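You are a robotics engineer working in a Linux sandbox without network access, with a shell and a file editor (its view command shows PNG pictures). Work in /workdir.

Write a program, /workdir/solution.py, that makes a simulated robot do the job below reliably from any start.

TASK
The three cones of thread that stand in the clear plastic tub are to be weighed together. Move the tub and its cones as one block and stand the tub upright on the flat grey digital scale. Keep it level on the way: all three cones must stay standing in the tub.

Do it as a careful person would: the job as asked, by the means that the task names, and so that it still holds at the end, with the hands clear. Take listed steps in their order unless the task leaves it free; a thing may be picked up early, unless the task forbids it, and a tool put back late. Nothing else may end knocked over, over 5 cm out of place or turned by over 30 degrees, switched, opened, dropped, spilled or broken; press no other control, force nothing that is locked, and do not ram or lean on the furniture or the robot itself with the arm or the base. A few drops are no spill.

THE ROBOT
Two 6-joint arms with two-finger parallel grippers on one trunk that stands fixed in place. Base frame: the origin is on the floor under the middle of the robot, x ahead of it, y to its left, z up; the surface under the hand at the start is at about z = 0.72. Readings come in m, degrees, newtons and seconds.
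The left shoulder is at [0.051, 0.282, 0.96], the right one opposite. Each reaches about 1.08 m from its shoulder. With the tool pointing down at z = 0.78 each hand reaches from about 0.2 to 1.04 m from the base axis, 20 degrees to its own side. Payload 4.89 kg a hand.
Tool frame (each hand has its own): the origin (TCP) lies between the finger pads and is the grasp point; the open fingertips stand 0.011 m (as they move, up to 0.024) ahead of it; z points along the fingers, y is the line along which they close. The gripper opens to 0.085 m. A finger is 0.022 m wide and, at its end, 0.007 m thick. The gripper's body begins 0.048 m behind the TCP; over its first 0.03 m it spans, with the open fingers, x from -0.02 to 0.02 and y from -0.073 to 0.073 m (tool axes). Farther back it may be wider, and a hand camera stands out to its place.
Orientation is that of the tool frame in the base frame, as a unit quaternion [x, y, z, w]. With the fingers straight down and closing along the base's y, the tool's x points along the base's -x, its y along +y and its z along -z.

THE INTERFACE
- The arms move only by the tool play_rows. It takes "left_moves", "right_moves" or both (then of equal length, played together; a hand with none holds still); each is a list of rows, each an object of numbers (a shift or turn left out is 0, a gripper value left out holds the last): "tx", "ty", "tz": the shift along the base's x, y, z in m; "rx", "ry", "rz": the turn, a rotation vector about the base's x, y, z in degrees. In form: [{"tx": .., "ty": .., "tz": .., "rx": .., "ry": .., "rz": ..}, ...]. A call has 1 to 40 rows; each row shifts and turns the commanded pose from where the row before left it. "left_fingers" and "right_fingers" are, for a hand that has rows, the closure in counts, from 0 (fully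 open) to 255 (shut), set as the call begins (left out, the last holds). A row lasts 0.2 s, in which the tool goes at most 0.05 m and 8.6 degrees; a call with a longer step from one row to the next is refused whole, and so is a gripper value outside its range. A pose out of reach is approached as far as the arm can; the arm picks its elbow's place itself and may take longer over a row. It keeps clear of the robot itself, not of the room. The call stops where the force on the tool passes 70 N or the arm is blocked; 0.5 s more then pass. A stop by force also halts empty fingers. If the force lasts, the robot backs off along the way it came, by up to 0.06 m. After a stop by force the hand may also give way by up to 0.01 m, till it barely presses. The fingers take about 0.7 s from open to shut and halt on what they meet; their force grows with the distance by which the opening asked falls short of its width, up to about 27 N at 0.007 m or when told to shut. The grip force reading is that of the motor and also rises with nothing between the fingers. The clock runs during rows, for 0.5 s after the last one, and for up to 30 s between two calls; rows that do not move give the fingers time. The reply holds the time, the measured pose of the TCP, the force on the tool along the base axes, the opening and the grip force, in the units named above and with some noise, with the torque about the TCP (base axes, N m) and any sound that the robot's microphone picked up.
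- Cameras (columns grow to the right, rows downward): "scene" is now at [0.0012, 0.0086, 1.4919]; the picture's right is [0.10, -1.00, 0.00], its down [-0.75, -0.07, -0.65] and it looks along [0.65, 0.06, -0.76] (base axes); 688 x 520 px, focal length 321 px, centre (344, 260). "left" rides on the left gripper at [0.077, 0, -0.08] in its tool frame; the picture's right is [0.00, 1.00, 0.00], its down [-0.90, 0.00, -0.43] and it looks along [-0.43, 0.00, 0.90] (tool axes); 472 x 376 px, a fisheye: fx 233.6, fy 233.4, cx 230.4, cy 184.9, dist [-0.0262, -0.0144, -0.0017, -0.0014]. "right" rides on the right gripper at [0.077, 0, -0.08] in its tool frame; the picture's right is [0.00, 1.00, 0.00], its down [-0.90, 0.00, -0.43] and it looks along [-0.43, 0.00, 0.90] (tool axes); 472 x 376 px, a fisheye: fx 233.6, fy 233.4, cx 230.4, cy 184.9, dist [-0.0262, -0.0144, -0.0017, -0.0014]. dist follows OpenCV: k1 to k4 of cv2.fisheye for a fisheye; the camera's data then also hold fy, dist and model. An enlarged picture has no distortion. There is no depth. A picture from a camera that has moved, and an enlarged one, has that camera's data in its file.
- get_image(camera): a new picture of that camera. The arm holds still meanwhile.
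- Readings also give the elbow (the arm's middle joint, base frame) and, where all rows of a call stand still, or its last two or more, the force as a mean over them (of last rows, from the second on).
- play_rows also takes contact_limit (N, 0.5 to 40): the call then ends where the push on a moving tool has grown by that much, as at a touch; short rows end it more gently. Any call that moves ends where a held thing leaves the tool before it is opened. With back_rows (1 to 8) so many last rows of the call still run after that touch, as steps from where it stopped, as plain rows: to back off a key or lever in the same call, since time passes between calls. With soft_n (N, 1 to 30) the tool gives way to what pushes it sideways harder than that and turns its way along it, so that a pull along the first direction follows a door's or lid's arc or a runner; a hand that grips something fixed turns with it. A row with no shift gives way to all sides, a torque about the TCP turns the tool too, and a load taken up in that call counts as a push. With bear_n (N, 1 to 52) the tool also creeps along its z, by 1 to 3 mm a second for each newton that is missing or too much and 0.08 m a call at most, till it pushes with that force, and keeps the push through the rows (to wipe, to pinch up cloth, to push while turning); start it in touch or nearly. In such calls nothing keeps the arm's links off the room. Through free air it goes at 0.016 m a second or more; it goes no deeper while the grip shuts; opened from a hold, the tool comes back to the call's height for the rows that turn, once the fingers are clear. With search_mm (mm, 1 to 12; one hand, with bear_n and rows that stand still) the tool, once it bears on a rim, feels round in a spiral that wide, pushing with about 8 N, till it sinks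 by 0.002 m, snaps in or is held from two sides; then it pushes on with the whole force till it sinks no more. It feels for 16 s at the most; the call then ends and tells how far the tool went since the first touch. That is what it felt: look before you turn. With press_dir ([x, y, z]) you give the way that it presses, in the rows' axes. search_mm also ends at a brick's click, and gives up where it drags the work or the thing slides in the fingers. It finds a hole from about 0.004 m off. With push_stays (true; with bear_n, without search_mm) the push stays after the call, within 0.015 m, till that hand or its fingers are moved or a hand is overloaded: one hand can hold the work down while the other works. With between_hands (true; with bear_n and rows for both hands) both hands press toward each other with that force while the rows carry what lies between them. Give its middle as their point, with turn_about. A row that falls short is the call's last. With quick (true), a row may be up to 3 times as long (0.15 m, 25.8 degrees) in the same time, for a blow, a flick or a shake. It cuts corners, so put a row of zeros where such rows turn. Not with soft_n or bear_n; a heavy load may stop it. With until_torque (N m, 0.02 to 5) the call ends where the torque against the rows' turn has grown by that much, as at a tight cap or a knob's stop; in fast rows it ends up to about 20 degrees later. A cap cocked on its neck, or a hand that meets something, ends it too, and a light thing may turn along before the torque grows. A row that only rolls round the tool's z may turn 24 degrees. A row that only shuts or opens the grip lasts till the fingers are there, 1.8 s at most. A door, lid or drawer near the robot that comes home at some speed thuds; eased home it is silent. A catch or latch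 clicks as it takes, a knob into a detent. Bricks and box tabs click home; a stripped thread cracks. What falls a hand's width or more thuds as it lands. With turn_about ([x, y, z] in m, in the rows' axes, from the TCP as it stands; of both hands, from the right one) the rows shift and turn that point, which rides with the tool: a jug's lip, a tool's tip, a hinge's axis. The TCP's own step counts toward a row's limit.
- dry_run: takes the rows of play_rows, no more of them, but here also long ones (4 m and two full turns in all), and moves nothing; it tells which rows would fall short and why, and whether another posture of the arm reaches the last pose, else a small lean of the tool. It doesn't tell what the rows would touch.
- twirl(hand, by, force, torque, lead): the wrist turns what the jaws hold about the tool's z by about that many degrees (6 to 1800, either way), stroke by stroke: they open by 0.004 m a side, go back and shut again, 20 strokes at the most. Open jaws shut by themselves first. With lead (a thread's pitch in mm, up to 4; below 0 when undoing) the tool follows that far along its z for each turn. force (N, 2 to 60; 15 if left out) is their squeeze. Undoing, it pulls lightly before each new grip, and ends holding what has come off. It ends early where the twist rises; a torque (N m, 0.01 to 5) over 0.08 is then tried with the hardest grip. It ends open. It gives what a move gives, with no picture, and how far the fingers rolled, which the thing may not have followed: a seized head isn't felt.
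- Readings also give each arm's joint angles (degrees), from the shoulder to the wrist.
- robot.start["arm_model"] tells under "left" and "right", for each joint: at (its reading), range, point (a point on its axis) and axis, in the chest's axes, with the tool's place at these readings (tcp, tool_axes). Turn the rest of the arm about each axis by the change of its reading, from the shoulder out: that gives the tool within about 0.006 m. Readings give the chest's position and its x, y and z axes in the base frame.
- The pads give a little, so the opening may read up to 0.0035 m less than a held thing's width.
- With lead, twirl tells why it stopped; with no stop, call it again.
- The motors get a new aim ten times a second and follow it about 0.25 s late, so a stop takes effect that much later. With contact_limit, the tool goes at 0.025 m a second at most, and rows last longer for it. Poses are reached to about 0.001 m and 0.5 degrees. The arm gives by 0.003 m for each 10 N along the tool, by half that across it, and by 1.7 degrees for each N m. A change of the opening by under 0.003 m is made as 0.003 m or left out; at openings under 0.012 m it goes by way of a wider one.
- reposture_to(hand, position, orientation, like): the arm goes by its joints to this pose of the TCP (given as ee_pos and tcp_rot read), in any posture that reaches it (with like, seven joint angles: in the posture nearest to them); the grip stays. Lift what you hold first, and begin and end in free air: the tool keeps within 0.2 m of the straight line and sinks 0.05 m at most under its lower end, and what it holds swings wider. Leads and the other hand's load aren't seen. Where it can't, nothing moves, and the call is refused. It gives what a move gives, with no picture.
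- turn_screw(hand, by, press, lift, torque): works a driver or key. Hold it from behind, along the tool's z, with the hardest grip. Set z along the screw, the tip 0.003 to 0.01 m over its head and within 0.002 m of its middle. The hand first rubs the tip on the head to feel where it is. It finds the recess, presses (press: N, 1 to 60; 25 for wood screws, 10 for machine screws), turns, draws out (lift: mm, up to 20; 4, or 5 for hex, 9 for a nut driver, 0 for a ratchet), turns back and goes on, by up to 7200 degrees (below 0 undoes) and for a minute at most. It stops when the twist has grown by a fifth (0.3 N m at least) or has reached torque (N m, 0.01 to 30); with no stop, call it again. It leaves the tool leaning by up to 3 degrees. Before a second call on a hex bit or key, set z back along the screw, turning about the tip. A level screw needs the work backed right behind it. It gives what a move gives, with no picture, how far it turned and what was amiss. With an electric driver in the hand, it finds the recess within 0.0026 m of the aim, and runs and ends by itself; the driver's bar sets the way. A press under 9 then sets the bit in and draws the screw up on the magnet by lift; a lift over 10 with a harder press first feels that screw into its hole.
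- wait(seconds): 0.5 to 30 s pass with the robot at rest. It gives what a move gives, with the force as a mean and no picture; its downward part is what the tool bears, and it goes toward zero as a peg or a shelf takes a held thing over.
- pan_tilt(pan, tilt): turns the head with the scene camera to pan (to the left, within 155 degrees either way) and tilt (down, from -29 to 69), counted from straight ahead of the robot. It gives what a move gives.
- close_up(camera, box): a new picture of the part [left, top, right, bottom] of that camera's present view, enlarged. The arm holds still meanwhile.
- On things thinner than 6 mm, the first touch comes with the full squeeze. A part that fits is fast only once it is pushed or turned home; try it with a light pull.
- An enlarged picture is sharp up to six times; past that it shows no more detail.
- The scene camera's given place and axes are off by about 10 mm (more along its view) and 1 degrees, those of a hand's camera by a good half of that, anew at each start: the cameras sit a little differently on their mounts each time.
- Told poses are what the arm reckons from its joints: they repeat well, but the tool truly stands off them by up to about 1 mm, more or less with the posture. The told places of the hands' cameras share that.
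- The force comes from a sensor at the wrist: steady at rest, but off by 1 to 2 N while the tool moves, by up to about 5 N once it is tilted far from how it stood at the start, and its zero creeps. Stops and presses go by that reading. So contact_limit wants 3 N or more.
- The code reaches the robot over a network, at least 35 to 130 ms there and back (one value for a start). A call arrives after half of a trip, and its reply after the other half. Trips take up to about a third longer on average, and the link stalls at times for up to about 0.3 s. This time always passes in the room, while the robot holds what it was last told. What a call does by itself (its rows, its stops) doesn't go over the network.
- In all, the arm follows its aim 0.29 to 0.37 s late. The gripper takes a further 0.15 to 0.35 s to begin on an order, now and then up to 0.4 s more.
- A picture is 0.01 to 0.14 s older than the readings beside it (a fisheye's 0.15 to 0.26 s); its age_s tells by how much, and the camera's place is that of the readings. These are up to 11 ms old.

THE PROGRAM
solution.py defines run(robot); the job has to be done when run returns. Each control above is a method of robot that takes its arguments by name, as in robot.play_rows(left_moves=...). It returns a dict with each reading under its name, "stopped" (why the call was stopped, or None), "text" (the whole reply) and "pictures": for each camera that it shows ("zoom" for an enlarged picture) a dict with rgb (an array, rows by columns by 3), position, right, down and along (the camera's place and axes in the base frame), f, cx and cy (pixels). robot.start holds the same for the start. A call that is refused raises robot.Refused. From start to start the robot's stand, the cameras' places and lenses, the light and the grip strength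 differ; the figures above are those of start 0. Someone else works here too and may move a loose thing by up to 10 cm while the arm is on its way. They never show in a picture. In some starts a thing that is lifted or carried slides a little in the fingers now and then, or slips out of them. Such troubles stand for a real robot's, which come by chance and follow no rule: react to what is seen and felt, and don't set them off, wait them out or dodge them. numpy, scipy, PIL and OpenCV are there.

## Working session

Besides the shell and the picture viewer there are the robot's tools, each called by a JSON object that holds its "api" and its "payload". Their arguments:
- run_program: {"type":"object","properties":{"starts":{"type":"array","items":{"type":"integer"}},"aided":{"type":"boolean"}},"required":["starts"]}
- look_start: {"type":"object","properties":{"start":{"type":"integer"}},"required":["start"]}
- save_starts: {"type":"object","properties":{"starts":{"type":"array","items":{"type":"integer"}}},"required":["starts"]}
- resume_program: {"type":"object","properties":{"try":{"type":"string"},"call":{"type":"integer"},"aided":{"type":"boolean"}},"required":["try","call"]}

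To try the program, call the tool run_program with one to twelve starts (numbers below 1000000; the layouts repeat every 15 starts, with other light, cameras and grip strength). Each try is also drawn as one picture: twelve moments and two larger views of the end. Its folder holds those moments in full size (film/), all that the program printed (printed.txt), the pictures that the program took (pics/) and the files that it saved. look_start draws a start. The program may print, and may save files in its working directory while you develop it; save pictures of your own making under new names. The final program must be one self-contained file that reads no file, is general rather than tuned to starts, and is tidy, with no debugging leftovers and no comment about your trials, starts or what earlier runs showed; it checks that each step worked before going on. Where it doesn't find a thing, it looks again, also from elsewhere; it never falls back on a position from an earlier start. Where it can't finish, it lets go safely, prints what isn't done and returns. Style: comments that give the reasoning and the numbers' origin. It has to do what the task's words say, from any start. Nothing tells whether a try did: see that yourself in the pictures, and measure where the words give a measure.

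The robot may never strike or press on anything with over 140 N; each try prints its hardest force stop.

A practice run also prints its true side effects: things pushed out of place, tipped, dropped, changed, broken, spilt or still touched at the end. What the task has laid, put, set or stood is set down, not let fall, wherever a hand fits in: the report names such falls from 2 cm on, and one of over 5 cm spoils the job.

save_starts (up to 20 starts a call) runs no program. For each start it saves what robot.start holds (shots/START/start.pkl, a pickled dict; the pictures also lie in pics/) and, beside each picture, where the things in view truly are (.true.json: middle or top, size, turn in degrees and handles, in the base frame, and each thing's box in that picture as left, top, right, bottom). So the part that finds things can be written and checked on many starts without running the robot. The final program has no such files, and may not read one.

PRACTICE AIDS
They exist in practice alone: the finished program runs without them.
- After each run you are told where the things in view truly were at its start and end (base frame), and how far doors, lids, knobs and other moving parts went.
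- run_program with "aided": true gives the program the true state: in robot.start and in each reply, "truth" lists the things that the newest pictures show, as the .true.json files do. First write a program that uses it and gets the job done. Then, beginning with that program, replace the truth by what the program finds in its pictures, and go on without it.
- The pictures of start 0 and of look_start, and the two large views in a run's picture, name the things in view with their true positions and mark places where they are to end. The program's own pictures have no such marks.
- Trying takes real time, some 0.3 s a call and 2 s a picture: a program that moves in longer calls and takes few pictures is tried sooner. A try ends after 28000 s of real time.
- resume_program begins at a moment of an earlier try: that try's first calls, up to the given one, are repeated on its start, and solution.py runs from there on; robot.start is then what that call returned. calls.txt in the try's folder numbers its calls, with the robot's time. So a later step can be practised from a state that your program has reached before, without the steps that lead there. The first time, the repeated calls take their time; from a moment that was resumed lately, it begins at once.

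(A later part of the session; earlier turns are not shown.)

View /workdir/runs/025_start104/film.png

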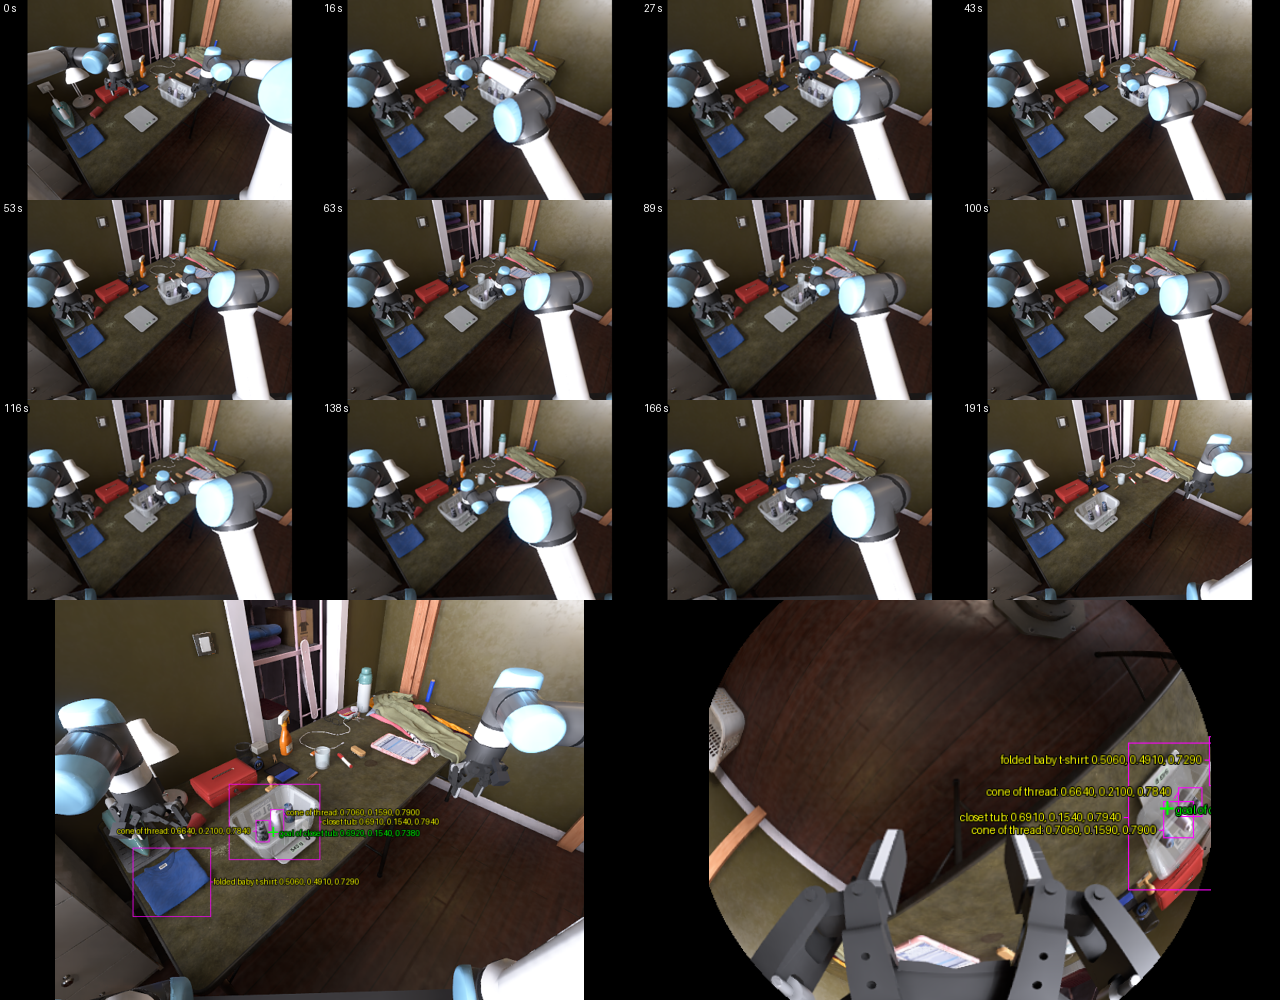

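{"api": "run_program", "payload": {"starts": [107,108,109,110,111,112]}}

```text
start 107: the program ran to its end; ended at 121 s after 101 calls; force stops 0; side effects: none; picture: runs/026_start107/film.png
truly, at the start (base frame, m): closet tub middle [0.912, -0.148, 0.776], turned 45.0 degrees; parcel scale pan top [0.692, 0.154, 0.738], turned -45.0 degrees; parcel scale middle [0.679, 0.141, 0.729], turned -45.0 degrees; rolled socks middle [0.735, 0.495, 0.75], turned -25.0 degrees; folded baby t-shirt middle [0.506, 0.491, 0.729], turned -44.0 degrees; cone of thread middle [0.863, -0.198, 0.766], turned -45.0 degrees; parcel scale tare button middle [0.657, 0.042, 0.739], slid to -0.0 (shut 0.0, open 0.002); cash box key middle [0.926, 0.364, 0.752], turned to 90.0 degrees (shut 0.0, open 90.0); cone of thread middle [0.912, -0.148, 0.772], turned -45.0 degrees; battery desk lamp middle [0.821, 0.594, 0.948], turned -45.0 degrees; cash box lid middle [0.988, 0.422, 0.796], turned to -0.0 degrees (shut 0.0, open 105.0); rubber stamp middle [0.976, 0.212, 0.759], turned -40.0 degrees; cone of thread middle [0.962, -0.099, 0.766], turned -45.0 degrees
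truly, at the end (base frame, m): closet tub middle [0.692, 0.16, 0.794], turned 136.0 degrees; parcel scale pan top [0.692, 0.154, 0.738], turned -45.0 degrees; folded baby t-shirt middle [0.506, 0.491, 0.729], turned -44.0 degrees; cone of thread middle [0.642, 0.209, 0.784], turned 46.0 degrees; cone of thread middle [0.692, 0.16, 0.79], turned 46.0 degrees
truly, parts that move: parcel scale tare button slides from 0 (shut) to 2 (open) mm: -0 at the start, -0 to -0 on the way, -0 at the end; cash box key turns from 0 (shut) to 90 (open) degrees: 90 at the start, 90 to 90 on the way, 90 at the end; cash box lid turns from 0 (shut) to 105 (open) degrees: -0 at the start, -0 to -0 on the way, -0 at the end; ink pad lid turns from 0 (shut) to 180 (open) degrees: 180 at the start, 180 to 180 on the way, 180 at the end
Done: the tub stands on the scale with its three cones upright.

start 108: the program ran to its end; ended at 115 s after 93 calls; force stops 0; side effects: none; picture: runs/026_start108/film.png
truly, at the start (base frame, m): closet tub middle [0.877, -0.184, 0.776], turned 45.0 degrees; parcel scale pan top [0.656, 0.119, 0.738], turned -45.0 degrees; parcel scale middle [0.643, 0.106, 0.729], turned -45.0 degrees; cone of thread middle [0.827, -0.233, 0.766], turned -45.0 degrees; parcel scale tare button middle [0.622, 0.006, 0.739], slid to -0.0 (shut 0.0, open 0.002); rolled socks middle [0.7, 0.46, 0.75], turned -25.0 degrees; cash box key middle [0.891, 0.329, 0.752], turned to 90.0 degrees (shut 0.0, open 90.0); cone of thread middle [0.877, -0.184, 0.772], turned -45.0 degrees; rubber stamp middle [0.94, 0.177, 0.759], turned -40.0 degrees; cash box lid middle [0.953, 0.387, 0.796], turned to -0.0 degrees (shut 0.0, open 105.0); folded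 baby t-shirt middle [0.47, 0.456, 0.729], turned -44.0 degrees
truly, at the end (base frame, m): closet tub middle [0.657, 0.124, 0.794], turned 135.0 degrees; parcel scale pan top [0.656, 0.119, 0.738], turned -45.0 degrees; folded baby t-shirt middle [0.47, 0.456, 0.729], turned -44.0 degrees; cone of thread middle [0.608, 0.174, 0.784], turned 45.0 degrees; rolled socks middle [0.7, 0.46, 0.75], turned -25.0 degrees; cone of thread middle [0.657, 0.124, 0.79], turned 45.0 degrees
truly, parts that move: parcel scale tare button slides from 0 (shut) to 2 (open) mm: -0 at the start, -0 to -0 on the way, -0 at the end; cash box key turns from 0 (shut) to 90 (open) degrees: 90 at the start, 90 to 90 on the way, 90 at the end; cash box lid turns from 0 (shut) to 105 (open) degrees: -0 at the start, -0 to -0 on the way, -0 at the end; ink pad lid turns from 0 (shut) to 180 (open) degrees: 180 at the start, 180 to 180 on the way, 180 at the end
Done: the tub stands on the scale with its three cones upright.

start 109: the program ran to its end; ended at 115 s after 93 calls; force stops 0; side effects: none; picture: runs/026_start109/film.png
truly, at the start (base frame, m): closet tub middle [0.948, -0.113, 0.776], turned 45.0 degrees; parcel scale pan top [0.727, 0.19, 0.738], turned -45.0 degrees; parcel scale middle [0.714, 0.177, 0.729], turned -45.0 degrees; rolled socks middle [0.771, 0.53, 0.75], turned -25.0 degrees; folded baby t-shirt middle [0.541, 0.527, 0.729], turned -44.0 degrees; parcel scale tare button middle [0.692, 0.077, 0.739], slid to -0.0 (shut 0.0, open 0.002); cash box key middle [0.962, 0.399, 0.752], turned to 90.0 degrees (shut 0.0, open 90.0); cash box lid middle [1.024, 0.458, 0.796], turned to -0.0 degrees (shut 0.0, open 105.0); rubber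 stamp middle [1.011, 0.247, 0.759], turned -40.0 degrees; battery desk lamp middle [0.856, 0.63, 0.948], turned -45.0 degrees
truly, at the end (base frame, m): closet tub middle [0.733, 0.19, 0.794], turned 134.0 degrees; parcel scale pan top [0.727, 0.19, 0.738], turned -45.0 degrees; folded baby t-shirt middle [0.541, 0.527, 0.729], turned -44.0 degrees; cone of thread middle [0.684, 0.24, 0.784], turned 44.0 degrees; cone of thread middle [0.733, 0.19, 0.79], turned 44.0 degrees
truly, parts that move: parcel scale tare button slides from 0 (shut) to 2 (open) mm: -0 at the start, -0 to -0 on the way, -0 at the end; cash box key turns from 0 (shut) to 90 (open) degrees: 90 at the start, 90 to 90 on the way, 90 at the end; cash box lid turns from 0 (shut) to 105 (open) degrees: -0 at the start, -0 to -0 on the way, -0 at the end; ink pad lid turns from 0 (shut) to 180 (open) degrees: 180 at the start, 180 to 180 on the way, 180 at the end
Done: the tub stands on the scale with its three cones upright.

start 110: the program ran to its end; ended at 118 s after 93 calls; force stops 0; side effects: none; picture: runs/026_start110/film.png
truly, at the start (base frame, m): closet tub middle [0.912, -0.148, 0.776], turned 45.0 degrees; parcel scale pan top [0.692, 0.154, 0.738], turned -45.0 degrees; rolled socks middle [0.735, 0.495, 0.75], turned -25.0 degrees; folded baby t-shirt middle [0.506, 0.491, 0.729], turned -44.0 degrees; cash box key middle [0.926, 0.364, 0.752], turned to 90.0 degrees (shut 0.0, open 90.0); parcel scale middle [0.679, 0.141, 0.729], turned -45.0 degrees; battery desk lamp middle [0.821, 0.594, 0.948], turned -45.0 degrees; cash box lid middle [0.988, 0.422, 0.796], turned to -0.0 degrees (shut 0.0, open 105.0); iron heat dial middle [0.7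, 0.714, 0.81], turned to 0.0 degrees (shut 0.0, open 270.0); cash box middle [0.99, 0.424, 0.746], turned -45.0 degrees; parcel scale tare button middle [0.657, 0.042, 0.739], slid to -0.0 (shut 0.0, open 0.002); battery desk lamp switch middle [0.905, 0.612, 0.742], slid to -0.0 (shut 0.0, open 0.002); rubber stamp middle [0.976, 0.212, 0.759], turned -40.0 degrees; iron middle [0.69, 0.704, 0.807], turned 45.0 degrees; silicone iron rest middle [0.689, 0.704, 0.725], turned -45.0 degrees; cone of thread middle [0.863, -0.198, 0.766], turned -45.0 degrees
truly, at the end (base frame, m): closet tub middle [0.694, 0.156, 0.794], turned 135.0 degrees; parcel scale pan top [0.692, 0.154, 0.738], turned -45.0 degrees; folded baby t-shirt middle [0.506, 0.491, 0.729], turned -44.0 degrees; cone of thread middle [0.644, 0.206, 0.784], turned 45.0 degrees; cone of thread middle [0.694, 0.156, 0.79], turned 45.0 degrees
truly, parts that move: cash box key turns from 0 (shut) to 90 (open) degrees: 90 at the start, 90 to 90 on the way, 90 at the end; cash box lid turns from 0 (shut) to 105 (open) degrees: -0 at the start, -0 to -0 on the way, -0 at the end; iron heat dial turns from 0 (shut) to 270 (open) degrees: 0 at the start, 0 to 0 on the way, 0 at the end; parcel scale tare button slides from 0 (shut) to 2 (open) mm: -0 at the start, -0 to -0 on the way, -0 at the end; battery desk lamp switch slides from 0 (shut) to 2 (open) mm: -0 at the start, -0 to -0 on the way, -0 at the end; ink pad lid turns from 0 (shut) to 180 (open) degrees: 180 at the start, 180 to 180 on the way, 180 at the end
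Done: the tub stands on the scale with its three cones upright.

start 111: the program ran to its end; ended at 112 s after 93 calls; force stops 0; side effects: none; picture: runs/026_start111/film.png
truly, at the start (base frame, m): closet tub middle [0.877, -0.184, 0.776], turned 45.0 degrees; parcel scale pan top [0.656, 0.119, 0.738], turned -45.0 degrees; parcel scale middle [0.643, 0.106, 0.729], turned -45.0 degrees; cone of thread middle [0.827, -0.233, 0.766], turned -45.0 degrees; parcel scale tare button middle [0.622, 0.006, 0.739], slid to -0.0 (shut 0.0, open 0.002); rolled socks middle [0.7, 0.46, 0.75], turned -25.0 degrees; cone of thread middle [0.877, -0.184, 0.772], turned -45.0 degrees; cash box key middle [0.891, 0.329, 0.752], turned to 90.0 degrees (shut 0.0, open 90.0); folded baby t-shirt middle [0.47, 0.456, 0.729], turned -44.0 degrees; rubber stamp middle [0.94, 0.177, 0.759], turned -40.0 degrees; cash box lid middle [0.953, 0.387, 0.796], turned to -0.0 degrees (shut 0.0, open 105.0); cone of thread middle [0.926, -0.134, 0.766], turned -45.0 degrees
truly, at the end (base frame, m): closet tub middle [0.661, 0.117, 0.794], turned 135.0 degrees; parcel scale pan top [0.656, 0.119, 0.738], turned -45.0 degrees; folded baby t-shirt middle [0.47, 0.456, 0.729], turned -44.0 degrees; cone of thread middle [0.612, 0.166, 0.784], turned 45.0 degrees; rolled socks middle [0.7, 0.46, 0.75], turned -25.0 degrees; cone of thread middle [0.661, 0.117, 0.79], turned 45.0 degrees
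truly, parts that move: parcel scale tare button slides from 0 (shut) to 2 (open) mm: -0 at the start, -0 to -0 on the way, -0 at the end; cash box key turns from 0 (shut) to 90 (open) degrees: 90 at the start, 90 to 90 on the way, 90 at the end; cash box lid turns from 0 (shut) to 105 (open) degrees: -0 at the start, -0 to -0 on the way, -0 at the end; ink pad lid turns from 0 (shut) to 180 (open) degrees: 180 at the start, 180 to 180 on the way, 180 at the end
Done: the tub stands on the scale with its three cones upright.

start 112: the program ran to its end; ended at 121 s after 96 calls; force stops 0; side effects: none; picture: runs/026_start112/film.png
truly, at the start (base frame, m): closet tub middle [0.948, -0.113, 0.776], turned 45.0 degrees; parcel scale pan top [0.727, 0.19, 0.738], turned -45.0 degrees; parcel scale middle [0.714, 0.177, 0.729], turned -45.0 degrees; parcel scale tare button middle [0.692, 0.077, 0.739], slid to -0.0 (shut 0.0, open 0.002)
truly, at the end (base frame, m): closet tub middle [0.728, 0.189, 0.794], turned 136.0 degrees; parcel scale pan top [0.727, 0.19, 0.738], turned -45.0 degrees; folded baby t-shirt middle [0.541, 0.527, 0.729], turned -44.0 degrees; cone of thread middle [0.678, 0.238, 0.784], turned 46.0 degrees; cone of thread middle [0.728, 0.189, 0.79], turned 46.0 degrees
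truly, parts that move: parcel scale tare button slides from 0 (shut) to 2 (open) mm: -0 at the start, -0 to -0 on the way, -0 at the end; cash box key turns from 0 (shut) to 90 (open) degrees: 90 at the start, 90 to 90 on the way, 90 at the end; cash box lid turns from 0 (shut) to 105 (open) degrees: -0 at the start, -0 to -0 on the way, -0 at the end; ink pad lid turns from 0 (shut) to 180 (open) degrees: 180 at the start, 180 to 180 on the way, 180 at the end
Done: the tub stands on the scale with its three cones upright.
```

```bash
cd /workdir; python3 - <<'E'
import glob,numpy as np
from PIL import Image,ImageDraw
ims=[]
for d in sorted(glob.glob('runs/02[56]_start*')):
    f=sorted(glob.glob(d+'/pics/*_right.png'))[-2]
    im=Image.open(f).convert('RGB').crop((40,0,340,300)); ImageDraw.Draw(im).text((230,5),d.split('_')[1],fill=(255,255,0)); ims.append(np.array(im))
Image.fromarray(np.vstack([np.hstack(ims[4*r:4*r+4]) for r in range(3)])).save('/tmp/m.png')
E
cmp main.py solution.py && echo same; cmp solution.py runs/026_start112/solution.py && echo same_as_run
```

```text
same
same_as_run
```

View /tmp/m.png

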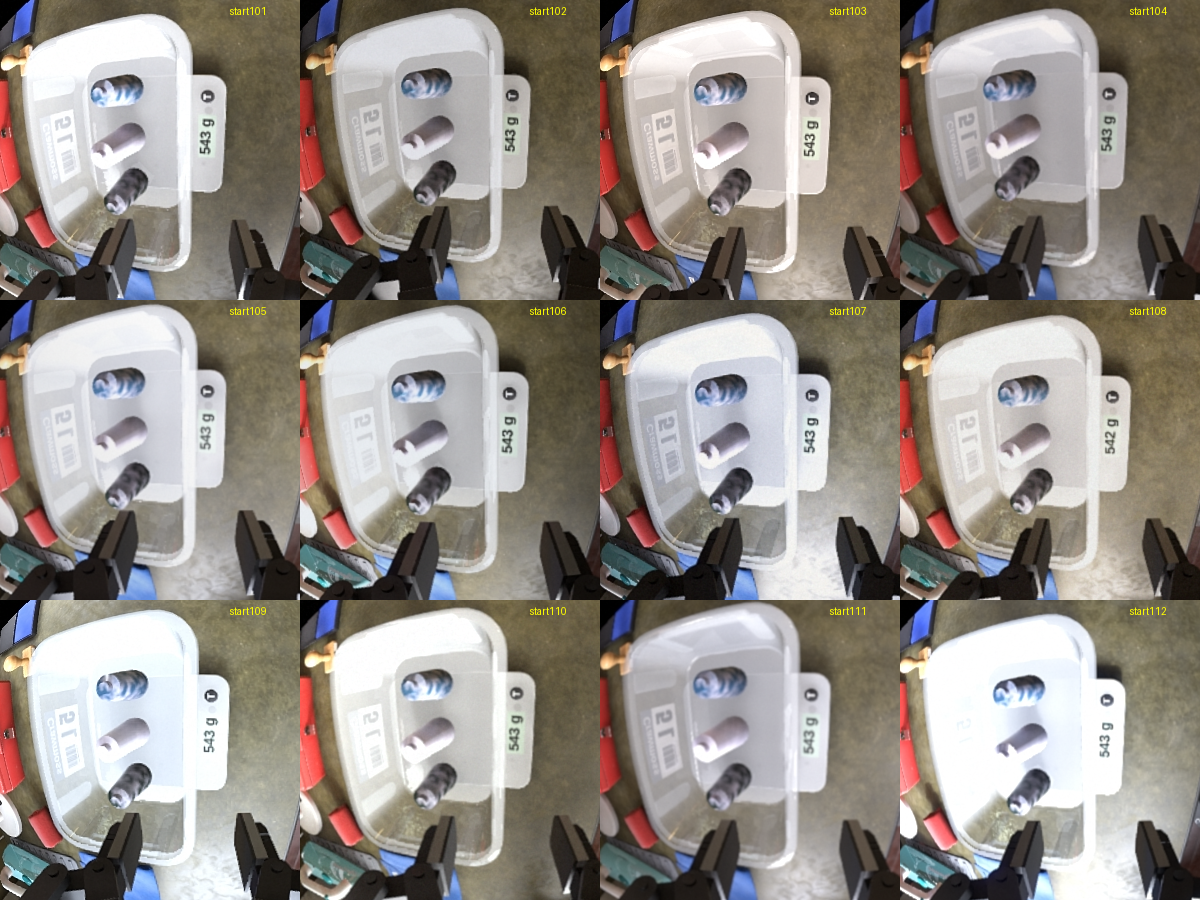

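{"api": "run_program", "payload": {"starts": [2013,30514,47120,158,90211,612345,7777,250003,8641,999331,54322,1339]}}

```text
start 2013: the program ran to its end; ended at 148 s after 117 calls; force stops 0; side effects: none; picture: runs/027_start2013/film.png
truly, at the start (base frame, m): closet tub middle [0.877, -0.184, 0.776], turned 45.0 degrees; parcel scale pan top [0.656, 0.119, 0.738], turned -45.0 degrees; cone of thread middle [0.827, -0.233, 0.766], turned -45.0 degrees; parcel scale middle [0.643, 0.106, 0.729], turned -45.0 degrees; rolled socks middle [0.7, 0.46, 0.75], turned -25.0 degrees; cone of thread middle [0.877, -0.184, 0.772], turned -45.0 degrees; cash box key middle [0.891, 0.329, 0.752], turned to 90.0 degrees (shut 0.0, open 90.0); parcel scale tare button middle [0.622, 0.006, 0.739], slid to -0.0 (shut 0.0, open 0.002); cash box lid middle [0.953, 0.387, 0.796], turned to -0.0 degrees (shut 0.0, open 105.0); folded baby t-shirt middle [0.47, 0.456, 0.729], turned -44.0 degrees; rubber stamp middle [0.94, 0.177, 0.759], turned -40.0 degrees; cone of thread middle [0.926, -0.134, 0.766], turned -45.0 degrees; battery desk lamp middle [0.785, 0.559, 0.948], turned -45.0 degrees
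truly, at the end (base frame, m): closet tub middle [0.655, 0.122, 0.794], turned 135.0 degrees; parcel scale pan top [0.656, 0.119, 0.738], turned -45.0 degrees; folded baby t-shirt middle [0.47, 0.456, 0.729], turned -44.0 degrees; cone of thread middle [0.607, 0.173, 0.784], turned 45.0 degrees; rolled socks middle [0.7, 0.46, 0.75], turned -25.0 degrees; cone of thread middle [0.655, 0.123, 0.79], turned 45.0 degrees
truly, parts that move: cash box key turns from 0 (shut) to 90 (open) degrees: 90 at the start, 90 to 90 on the way, 90 at the end; parcel scale tare button slides from 0 (shut) to 2 (open) mm: -0 at the start, -0 to -0 on the way, -0 at the end; cash box lid turns from 0 (shut) to 105 (open) degrees: -0 at the start, -0 to -0 on the way, -0 at the end; ink pad lid turns from 0 (shut) to 180 (open) degrees: 180 at the start, 180 to 180 on the way, 180 at the end
The tub has slid in the fingers; setting it down for a fresh grip.
Done: the tub stands on the scale with its three cones upright.

start 30514: the program ran to its end; ended at 123 s after 95 calls; force stops 0; side effects: none; picture: runs/027_start30514/film.png
truly, at the start (base frame, m): closet tub middle [0.948, -0.113, 0.776], turned 45.0 degrees; parcel scale pan top [0.727, 0.19, 0.738], turned -45.0 degrees; parcel scale middle [0.714, 0.177, 0.729], turned -45.0 degrees; parcel scale tare button middle [0.692, 0.077, 0.739], slid to -0.0 (shut 0.0, open 0.002); cone of thread middle [0.898, -0.163, 0.766], turned -45.0 degrees; rolled socks middle [0.771, 0.53, 0.75], turned -25.0 degrees; folded baby t-shirt middle [0.541, 0.527, 0.729], turned -44.0 degrees; cash box key middle [0.962, 0.399, 0.752], turned to 90.0 degrees (shut 0.0, open 90.0); cone of thread middle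 [0.948, -0.113, 0.772], turned -45.0 degrees; rubber stamp middle [1.011, 0.247, 0.759], turned -40.0 degrees
truly, at the end (base frame, m): closet tub middle [0.727, 0.191, 0.794], turned 135.0 degrees; parcel scale pan top [0.727, 0.19, 0.738], turned -45.0 degrees; folded baby t-shirt middle [0.541, 0.527, 0.729], turned -44.0 degrees; cone of thread middle [0.677, 0.241, 0.784], turned 45.0 degrees; cone of thread middle [0.727, 0.191, 0.79], turned 45.0 degrees
truly, parts that move: parcel scale tare button slides from 0 (shut) to 2 (open) mm: -0 at the start, -0 to -0 on the way, -0 at the end; cash box key turns from 0 (shut) to 90 (open) degrees: 90 at the start, 90 to 90 on the way, 90 at the end; cash box lid turns from 0 (shut) to 105 (open) degrees: -0 at the start, -0 to -0 on the way, -0 at the end; ink pad lid turns from 0 (shut) to 180 (open) degrees: 180 at the start, 180 to 180 on the way, 180 at the end
Done: the tub stands on the scale with its three cones upright.

start 47120: the program ran to its end; ended at 125 s after 95 calls; force stops 0; side effects: none; picture: runs/027_start47120/film.png
truly, at the start (base frame, m): closet tub middle [0.912, -0.148, 0.776], turned 45.0 degrees; parcel scale pan top [0.692, 0.154, 0.738], turned -45.0 degrees; parcel scale middle [0.679, 0.141, 0.729], turned -45.0 degrees; folded baby t-shirt middle [0.506, 0.491, 0.729], turned -44.0 degrees; rolled socks middle [0.735, 0.495, 0.75], turned -25.0 degrees; cone of thread middle [0.863, -0.198, 0.766], turned -45.0 degrees; parcel scale tare button middle [0.657, 0.042, 0.739], slid to -0.0 (shut 0.0, open 0.002); cone of thread middle [0.912, -0.148, 0.772], turned -45.0 degrees; cash box key middle [0.926, 0.364, 0.752], turned to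 90.0 degrees (shut 0.0, open 90.0); cone of thread middle [0.962, -0.099, 0.766], turned -45.0 degrees
truly, at the end (base frame, m): closet tub middle [0.699, 0.15, 0.794], turned 135.0 degrees; parcel scale pan top [0.692, 0.154, 0.738], turned -45.0 degrees; folded baby t-shirt middle [0.506, 0.491, 0.729], turned -44.0 degrees; cone of thread middle [0.65, 0.2, 0.784], turned 45.0 degrees; cone of thread middle [0.699, 0.15, 0.79], turned 45.0 degrees
truly, parts that move: parcel scale tare button slides from 0 (shut) to 2 (open) mm: -0 at the start, -0 to -0 on the way, -0 at the end; cash box key turns from 0 (shut) to 90 (open) degrees: 90 at the start, 90 to 90 on the way, 90 at the end; cash box lid turns from 0 (shut) to 105 (open) degrees: -0 at the start, -0 to -0 on the way, -0 at the end; ink pad lid turns from 0 (shut) to 180 (open) degrees: 180 at the start, 180 to 180 on the way, 180 at the end
Done: the tub stands on the scale with its three cones upright.

start 158: the program ran to its end; ended at 126 s after 105 calls; force stops 0; side effects: none; picture: runs/027_start158/film.png
truly, at the start (base frame, m): closet tub middle [0.912, -0.148, 0.776], turned 45.0 degrees; parcel scale pan top [0.692, 0.154, 0.738], turned -45.0 degrees; rolled socks middle [0.735, 0.495, 0.75], turned -25.0 degrees; folded baby t-shirt middle [0.506, 0.491, 0.729], turned -44.0 degrees; parcel scale middle [0.679, 0.141, 0.729], turned -45.0 degrees; cone of thread middle [0.863, -0.198, 0.766], turned -45.0 degrees; cash box key middle [0.926, 0.364, 0.752], turned to 90.0 degrees (shut 0.0, open 90.0); battery desk lamp middle [0.821, 0.594, 0.948], turned -45.0 degrees; cash box lid middle [0.988, 0.422, 0.796], turned to -0.0 degrees (shut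 0.0, open 105.0); parcel scale tare button middle [0.657, 0.042, 0.739], slid to -0.0 (shut 0.0, open 0.002); cone of thread middle [0.912, -0.148, 0.772], turned -45.0 degrees; iron heat dial middle [0.7, 0.714, 0.81], turned to 0.0 degrees (shut 0.0, open 270.0); iron middle [0.69, 0.704, 0.807], turned 45.0 degrees; cash box middle [0.99, 0.424, 0.746], turned -45.0 degrees; rubber stamp middle [0.976, 0.212, 0.759], turned -40.0 degrees
truly, at the end (base frame, m): closet tub middle [0.693, 0.158, 0.794], turned 135.0 degrees; parcel scale pan top [0.692, 0.154, 0.738], turned -45.0 degrees; folded baby t-shirt middle [0.506, 0.491, 0.729], turned -44.0 degrees; cone of thread middle [0.644, 0.207, 0.784], turned 45.0 degrees; cone of thread middle [0.693, 0.158, 0.79], turned 45.0 degrees
truly, parts that move: cash box key turns from 0 (shut) to 90 (open) degrees: 90 at the start, 90 to 90 on the way, 90 at the end; cash box lid turns from 0 (shut) to 105 (open) degrees: -0 at the start, -0 to -0 on the way, -0 at the end; parcel scale tare button slides from 0 (shut) to 2 (open) mm: -0 at the start, -0 to -0 on the way, -0 at the end; iron heat dial turns from 0 (shut) to 270 (open) degrees: 0 at the start, 0 to 0 on the way, 0 at the end; ink pad lid turns from 0 (shut) to 180 (open) degrees: 180 at the start, 180 to 180 on the way, 180 at the end
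Done: the tub stands on the scale with its three cones upright.

start 90211: the program ran to its end; ended at 156 s after 126 calls; force stops 0; side effects: none; picture: runs/027_start90211/film.png
truly, at the start (base frame, m): closet tub middle [0.948, -0.113, 0.776], turned 45.0 degrees; parcel scale pan top [0.727, 0.19, 0.738], turned -45.0 degrees; rolled socks middle [0.771, 0.53, 0.75], turned -25.0 degrees; parcel scale middle [0.714, 0.177, 0.729], turned -45.0 degrees; cash box key middle [0.962, 0.399, 0.752], turned to 90.0 degrees (shut 0.0, open 90.0); folded baby t-shirt middle [0.541, 0.527, 0.729], turned -44.0 degrees; parcel scale tare button middle [0.692, 0.077, 0.739], slid to -0.0 (shut 0.0, open 0.002); cash box lid middle [1.024, 0.458, 0.796], turned to -0.0 degrees (shut 0.0, open 105.0); battery desk lamp middle [0.856, 0.63, 0.948], turned -45.0 degrees; rubber stamp middle [1.011, 0.247, 0.759], turned -40.0 degrees; cone of thread middle [0.898, -0.163, 0.766], turned -45.0 degrees; cash box middle [1.025, 0.46, 0.746], turned -45.0 degrees; iron heat dial middle [0.735, 0.75, 0.81], turned to 0.0 degrees (shut 0.0, open 270.0)
truly, at the end (base frame, m): closet tub middle [0.726, 0.192, 0.794], turned 136.0 degrees; parcel scale pan top [0.727, 0.19, 0.738], turned -45.0 degrees; folded baby t-shirt middle [0.541, 0.527, 0.729], turned -44.0 degrees; cone of thread middle [0.675, 0.24, 0.784], turned 46.0 degrees; cone of thread middle [0.726, 0.191, 0.79], turned 45.0 degrees
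truly, parts that move: cash box key turns from 0 (shut) to 90 (open) degrees: 90 at the start, 90 to 90 on the way, 90 at the end; parcel scale tare button slides from 0 (shut) to 2 (open) mm: -0 at the start, -0 to -0 on the way, -0 at the end; cash box lid turns from 0 (shut) to 105 (open) degrees: -0 at the start, -0 to -0 on the way, -0 at the end; iron heat dial turns from 0 (shut) to 270 (open) degrees: 0 at the start, 0 to 0 on the way, 0 at the end; ink pad lid turns from 0 (shut) to 180 (open) degrees: 180 at the start, 180 to 180 on the way, 180 at the end
The tub has slid in the fingers; setting it down for a fresh grip.
Done: the tub stands on the scale with its three cones upright.

start 612345: the program ran to its end; ended at 122 s after 95 calls; force stops 0; side effects: none; picture: runs/027_start612345/film.png
truly, at the start (base frame, m): closet tub middle [0.877, -0.184, 0.776], turned 45.0 degrees; parcel scale pan top [0.656, 0.119, 0.738], turned -45.0 degrees; cone of thread middle [0.827, -0.233, 0.766], turned -45.0 degrees; cone of thread middle [0.877, -0.184, 0.772], turned -45.0 degrees; parcel scale middle [0.643, 0.106, 0.729], turned -45.0 degrees; parcel scale tare button middle [0.622, 0.006, 0.739], slid to -0.0 (shut 0.0, open 0.002); cone of thread middle [0.926, -0.134, 0.766], turned -45.0 degrees; folded baby t-shirt middle [0.47, 0.456, 0.729], turned -44.0 degrees
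truly, at the end (base frame, m): closet tub middle [0.66, 0.122, 0.794], turned 135.0 degrees; parcel scale pan top [0.656, 0.119, 0.738], turned -45.0 degrees; folded baby t-shirt middle [0.47, 0.456, 0.729], turned -44.0 degrees; cone of thread middle [0.61, 0.172, 0.784], turned 45.0 degrees; rolled socks middle [0.7, 0.46, 0.75], turned -25.0 degrees; cone of thread middle [0.66, 0.122, 0.79], turned 45.0 degrees
truly, parts that move: parcel scale tare button slides from 0 (shut) to 2 (open) mm: -0 at the start, -0 to -0 on the way, -0 at the end; cash box key turns from 0 (shut) to 90 (open) degrees: 90 at the start, 90 to 90 on the way, 90 at the end; cash box lid turns from 0 (shut) to 105 (open) degrees: -0 at the start, -0 to -0 on the way, -0 at the end; ink pad lid turns from 0 (shut) to 180 (open) degrees: 180 at the start, 180 to 180 on the way, 180 at the end
Done: the tub stands on the scale with its three cones upright.

start 7777: the program ran to its end; ended at 165 s after 128 calls; force stops 0; side effects: none; picture: runs/027_start7777/film.png
truly, at the start (base frame, m): closet tub middle [0.948, -0.113, 0.776], turned 45.0 degrees; parcel scale pan top [0.727, 0.19, 0.738], turned -45.0 degrees; parcel scale middle [0.714, 0.177, 0.729], turned -45.0 degrees; parcel scale tare button middle [0.692, 0.077, 0.739], slid to -0.0 (shut 0.0, open 0.002); cone of thread middle [0.898, -0.163, 0.766], turned -45.0 degrees; rolled socks middle [0.771, 0.53, 0.75], turned -25.0 degrees; cash box key middle [0.962, 0.399, 0.752], turned to 90.0 degrees (shut 0.0, open 90.0); rubber stamp middle [1.011, 0.247, 0.759], turned -40.0 degrees; cone of thread middle [0.948, -0.113, 0.772], turned -45.0 degrees; cash box lid middle [1.024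, 0.458, 0.796], turned to -0.0 degrees (shut 0.0, open 105.0); folded baby t-shirt middle [0.541, 0.527, 0.729], turned -44.0 degrees; cash box middle [1.025, 0.46, 0.746], turned -45.0 degrees; battery desk lamp middle [0.856, 0.63, 0.948], turned -45.0 degrees; cone of thread middle [0.997, -0.064, 0.766], turned -45.0 degrees
truly, at the end (base frame, m): closet tub middle [0.726, 0.19, 0.794], turned 135.0 degrees; parcel scale pan top [0.727, 0.19, 0.738], turned -45.0 degrees; folded baby t-shirt middle [0.541, 0.527, 0.729], turned -44.0 degrees; cone of thread middle [0.676, 0.239, 0.784], turned 45.0 degrees; cone of thread middle [0.725, 0.189, 0.79], turned 45.0 degrees
truly, parts that move: parcel scale tare button slides from 0 (shut) to 2 (open) mm: -0 at the start, -0 to -0 on the way, -0 at the end; cash box key turns from 0 (shut) to 90 (open) degrees: 90 at the start, 90 to 90 on the way, 90 at the end; cash box lid turns from 0 (shut) to 105 (open) degrees: -0 at the start, -0 to -0 on the way, -0 at the end; ink pad lid turns from 0 (shut) to 180 (open) degrees: 180 at the start, 180 to 180 on the way, 180 at the end
The tub has slid in the fingers; setting it down for a fresh grip.
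Done: the tub stands on the scale with its three cones upright.

start 250003: the program ran to its end; ended at 181 s after 138 calls; force stops 0; side effects: none; picture: runs/027_start250003/film.png
truly, at the start (base frame, m): closet tub middle [0.912, -0.148, 0.776], turned 45.0 degrees; parcel scale pan top [0.692, 0.154, 0.738], turned -45.0 degrees; parcel scale middle [0.679, 0.141, 0.729], turned -45.0 degrees; parcel scale tare button middle [0.657, 0.042, 0.739], slid to -0.0 (shut 0.0, open 0.002); cone of thread middle [0.863, -0.198, 0.766], turned -45.0 degrees; folded baby t-shirt middle [0.506, 0.491, 0.729], turned -44.0 degrees; rolled socks middle [0.735, 0.495, 0.75], turned -25.0 degrees; cone of thread middle [0.912, -0.148, 0.772], turned -45.0 degrees
truly, at the end (base frame, m): closet tub middle [0.696, 0.151, 0.794], turned 134.0 degrees; parcel scale pan top [0.692, 0.154, 0.738], turned -45.0 degrees; folded baby t-shirt middle [0.506, 0.491, 0.729], turned -44.0 degrees; cone of thread middle [0.648, 0.203, 0.784], turned 44.0 degrees; cone of thread middle [0.697, 0.153, 0.79], turned 44.0 degrees
truly, parts that move: parcel scale tare button slides from 0 (shut) to 2 (open) mm: -0 at the start, -0 to -0 on the way, -0 at the end; cash box key turns from 0 (shut) to 90 (open) degrees: 90 at the start, 90 to 90 on the way, 90 at the end; cash box lid turns from 0 (shut) to 105 (open) degrees: -0 at the start, -0 to -0 on the way, -0 at the end; ink pad lid turns from 0 (shut) to 180 (open) degrees: 180 at the start, 180 to 180 on the way, 180 at the end
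The tub has slid in the fingers; setting it down for a fresh grip.
The tub has slid in the fingers; setting it down for a fresh grip.
Done: the tub stands on the scale with its three cones upright.

start 8641: the program ran to its end; ended at 123 s after 103 calls; force stops 0; side effects: none; picture: runs/027_start8641/film.png
truly, at the start (base frame, m): closet tub middle [0.948, -0.113, 0.776], turned 45.0 degrees; parcel scale pan top [0.727, 0.19, 0.738], turned -45.0 degrees; parcel scale middle [0.714, 0.177, 0.729], turned -45.0 degrees; parcel scale tare button middle [0.692, 0.077, 0.739], slid to -0.0 (shut 0.0, open 0.002); folded baby t-shirt middle [0.541, 0.527, 0.729], turned -44.0 degrees; rolled socks middle [0.771, 0.53, 0.75], turned -25.0 degrees
truly, at the end (base frame, m): closet tub middle [0.729, 0.193, 0.794], turned 135.0 degrees; parcel scale pan top [0.727, 0.19, 0.738], turned -45.0 degrees; folded baby t-shirt middle [0.541, 0.527, 0.729], turned -44.0 degrees; cone of thread middle [0.68, 0.243, 0.784], turned 45.0 degrees; cone of thread middle [0.729, 0.193, 0.79], turned 45.0 degrees
truly, parts that move: parcel scale tare button slides from 0 (shut) to 2 (open) mm: -0 at the start, -0 to -0 on the way, -0 at the end; cash box key turns from 0 (shut) to 90 (open) degrees: 90 at the start, 90 to 90 on the way, 90 at the end; cash box lid turns from 0 (shut) to 105 (open) degrees: -0 at the start, -0 to -0 on the way, -0 at the end; ink pad lid turns from 0 (shut) to 180 (open) degrees: 180 at the start, 180 to 180 on the way, 180 at the end
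Done: the tub stands on the scale with its three cones upright.

start 999331: the program ran to its end; ended at 122 s after 102 calls; force stops 0; side effects: none; picture: runs/027_start999331/film.png
truly, at the start (base frame, m): closet tub middle [0.948, -0.113, 0.776], turned 45.0 degrees; parcel scale pan top [0.727, 0.19, 0.738], turned -45.0 degrees; parcel scale middle [0.714, 0.177, 0.729], turned -45.0 degrees; parcel scale tare button middle [0.692, 0.077, 0.739], slid to -0.0 (shut 0.0, open 0.002); cone of thread middle [0.898, -0.163, 0.766], turned -45.0 degrees; folded baby t-shirt middle [0.541, 0.527, 0.729], turned -44.0 degrees
truly, at the end (base frame, m): closet tub middle [0.73, 0.19, 0.794], turned 135.0 degrees; parcel scale pan top [0.727, 0.19, 0.738], turned -45.0 degrees; folded baby t-shirt middle [0.541, 0.527, 0.729], turned -44.0 degrees; cone of thread middle [0.681, 0.24, 0.784], turned 44.0 degrees; cone of thread middle [0.73, 0.19, 0.79], turned 45.0 degrees
truly, parts that move: parcel scale tare button slides from 0 (shut) to 2 (open) mm: -0 at the start, -0 to -0 on the way, -0 at the end; cash box key turns from 0 (shut) to 90 (open) degrees: 90 at the start, 90 to 90 on the way, 90 at the end; cash box lid turns from 0 (shut) to 105 (open) degrees: -0 at the start, -0 to -0 on the way, -0 at the end; ink pad lid turns from 0 (shut) to 180 (open) degrees: 180 at the start, 180 to 180 on the way, 180 at the end
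Done: the tub stands on the scale with its three cones upright.

start 54322: the program ran to its end; ended at 178 s after 136 calls; force stops 0; side effects: none; picture: runs/027_start54322/film.png
truly, at the start (base frame, m): closet tub middle [0.948, -0.113, 0.776], turned 45.0 degrees; parcel scale pan top [0.727, 0.19, 0.738], turned -45.0 degrees; parcel scale middle [0.714, 0.177, 0.729], turned -45.0 degrees; parcel scale tare button middle [0.692, 0.077, 0.739], slid to -0.0 (shut 0.0, open 0.002); folded baby t-shirt middle [0.541, 0.527, 0.729], turned -44.0 degrees; rolled socks middle [0.771, 0.53, 0.75], turned -25.0 degrees; cone of thread middle [0.898, -0.163, 0.766], turned -45.0 degrees; cash box key middle [0.962, 0.399, 0.752], turned to 90.0 degrees (shut 0.0, open 90.0)
truly, at the end (base frame, m): closet tub middle [0.73, 0.191, 0.794], turned 135.0 degrees; parcel scale pan top [0.727, 0.19, 0.738], turned -45.0 degrees; folded baby t-shirt middle [0.541, 0.527, 0.729], turned -44.0 degrees; cone of thread middle [0.683, 0.243, 0.784], turned 45.0 degrees; cone of thread middle [0.732, 0.193, 0.79], turned 45.0 degrees
truly, parts that move: parcel scale tare button slides from 0 (shut) to 2 (open) mm: -0 at the start, -0 to -0 on the way, -0 at the end; cash box key turns from 0 (shut) to 90 (open) degrees: 90 at the start, 90 to 90 on the way, 90 at the end; cash box lid turns from 0 (shut) to 105 (open) degrees: -0 at the start, -0 to -0 on the way, -0 at the end; ink pad lid turns from 0 (shut) to 180 (open) degrees: 180 at the start, 180 to 180 on the way, 180 at the end
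The tub has slid in the fingers; setting it down for a fresh grip.
The tub has slid in the fingers; setting it down for a fresh grip.
Done: the tub stands on the scale with its three cones upright.

start 1339: the program ran to its end; ended at 121 s after 98 calls; force stops 0; side effects: none; picture: runs/027_start1339/film.png
truly, at the start (base frame, m): closet tub middle [0.948, -0.113, 0.776], turned 45.0 degrees; parcel scale pan top [0.727, 0.19, 0.738], turned -45.0 degrees; parcel scale middle [0.714, 0.177, 0.729], turned -45.0 degrees; cone of thread middle [0.898, -0.163, 0.766], turned -45.0 degrees; parcel scale tare button middle [0.692, 0.077, 0.739], slid to -0.0 (shut 0.0, open 0.002); folded baby t-shirt middle [0.541, 0.527, 0.729], turned -44.0 degrees; cone of thread middle [0.948, -0.113, 0.772], turned -45.0 degrees; rolled socks middle [0.771, 0.53, 0.75], turned -25.0 degrees
truly, at the end (base frame, m): closet tub middle [0.731, 0.188, 0.794], turned 135.0 degrees; parcel scale pan top [0.727, 0.189, 0.738], turned -45.0 degrees; folded baby t-shirt middle [0.541, 0.527, 0.729], turned -44.0 degrees; cone of thread middle [0.681, 0.238, 0.784], turned 45.0 degrees; cone of thread middle [0.73, 0.188, 0.79], turned 45.0 degrees
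truly, parts that move: parcel scale tare button slides from 0 (shut) to 2 (open) mm: -0 at the start, -0 to -0 on the way, -0 at the end; cash box key turns from 0 (shut) to 90 (open) degrees: 90 at the start, 90 to 90 on the way, 90 at the end; cash box lid turns from 0 (shut) to 105 (open) degrees: -0 at the start, -0 to -0 on the way, -0 at the end; ink pad lid turns from 0 (shut) to 180 (open) degrees: 180 at the start, 180 to 180 on the way, 180 at the end
Done: the tub stands on the scale with its three cones upright.
```

```bash
cd /workdir; python3 - <<'E'
import glob,numpy as np
from PIL import Image,ImageDraw
ims=[]
for d in sorted(glob.glob('runs/027_start*')):
    f=sorted(glob.glob(d+'/pics/*_right.png'))[-2]
    im=Image.open(f).convert('RGB').crop((40,0,340,300)); ImageDraw.Draw(im).text((220,5),d.split('_')[1],fill=(255,255,0)); ims.append(np.array(im))
Image.fromarray(np.vstack([np.hstack(ims[4*r:4*r+4]) for r in range(3)])).save('/tmp/m.png')
E
grep -c slid runs/02[567]_*/printed.txt | grep -v ':0'; cmp solution.py runs/027_start1339/solution.py && echo same_as_run
```

```text
runs/025_start104/printed.txt:2
runs/027_start2013/printed.txt:1
runs/027_start250003/printed.txt:2
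runs/027_start54322/printed.txt:2
runs/027_start7777/printed.txt:1
runs/027_start90211/printed.txt:1
same_as_run
```

View /tmp/m.png

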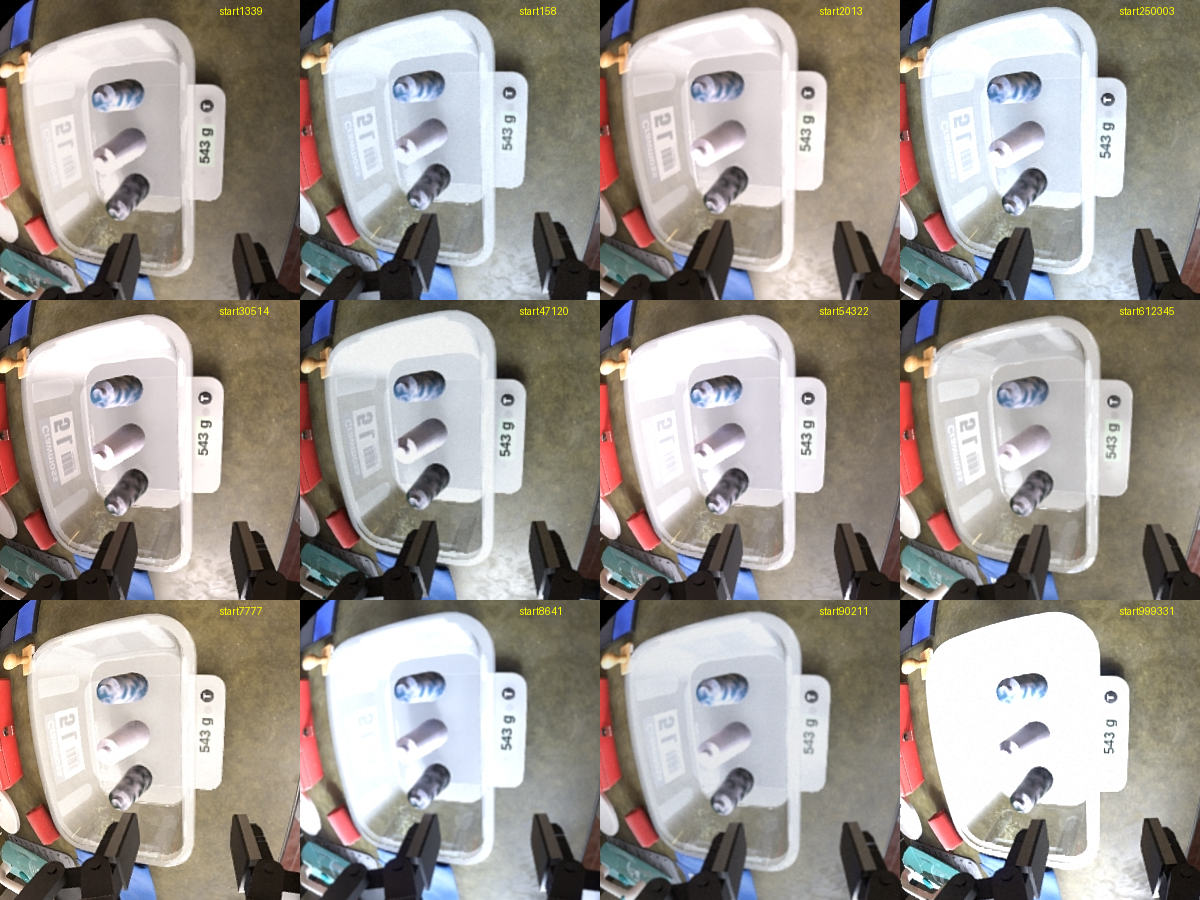

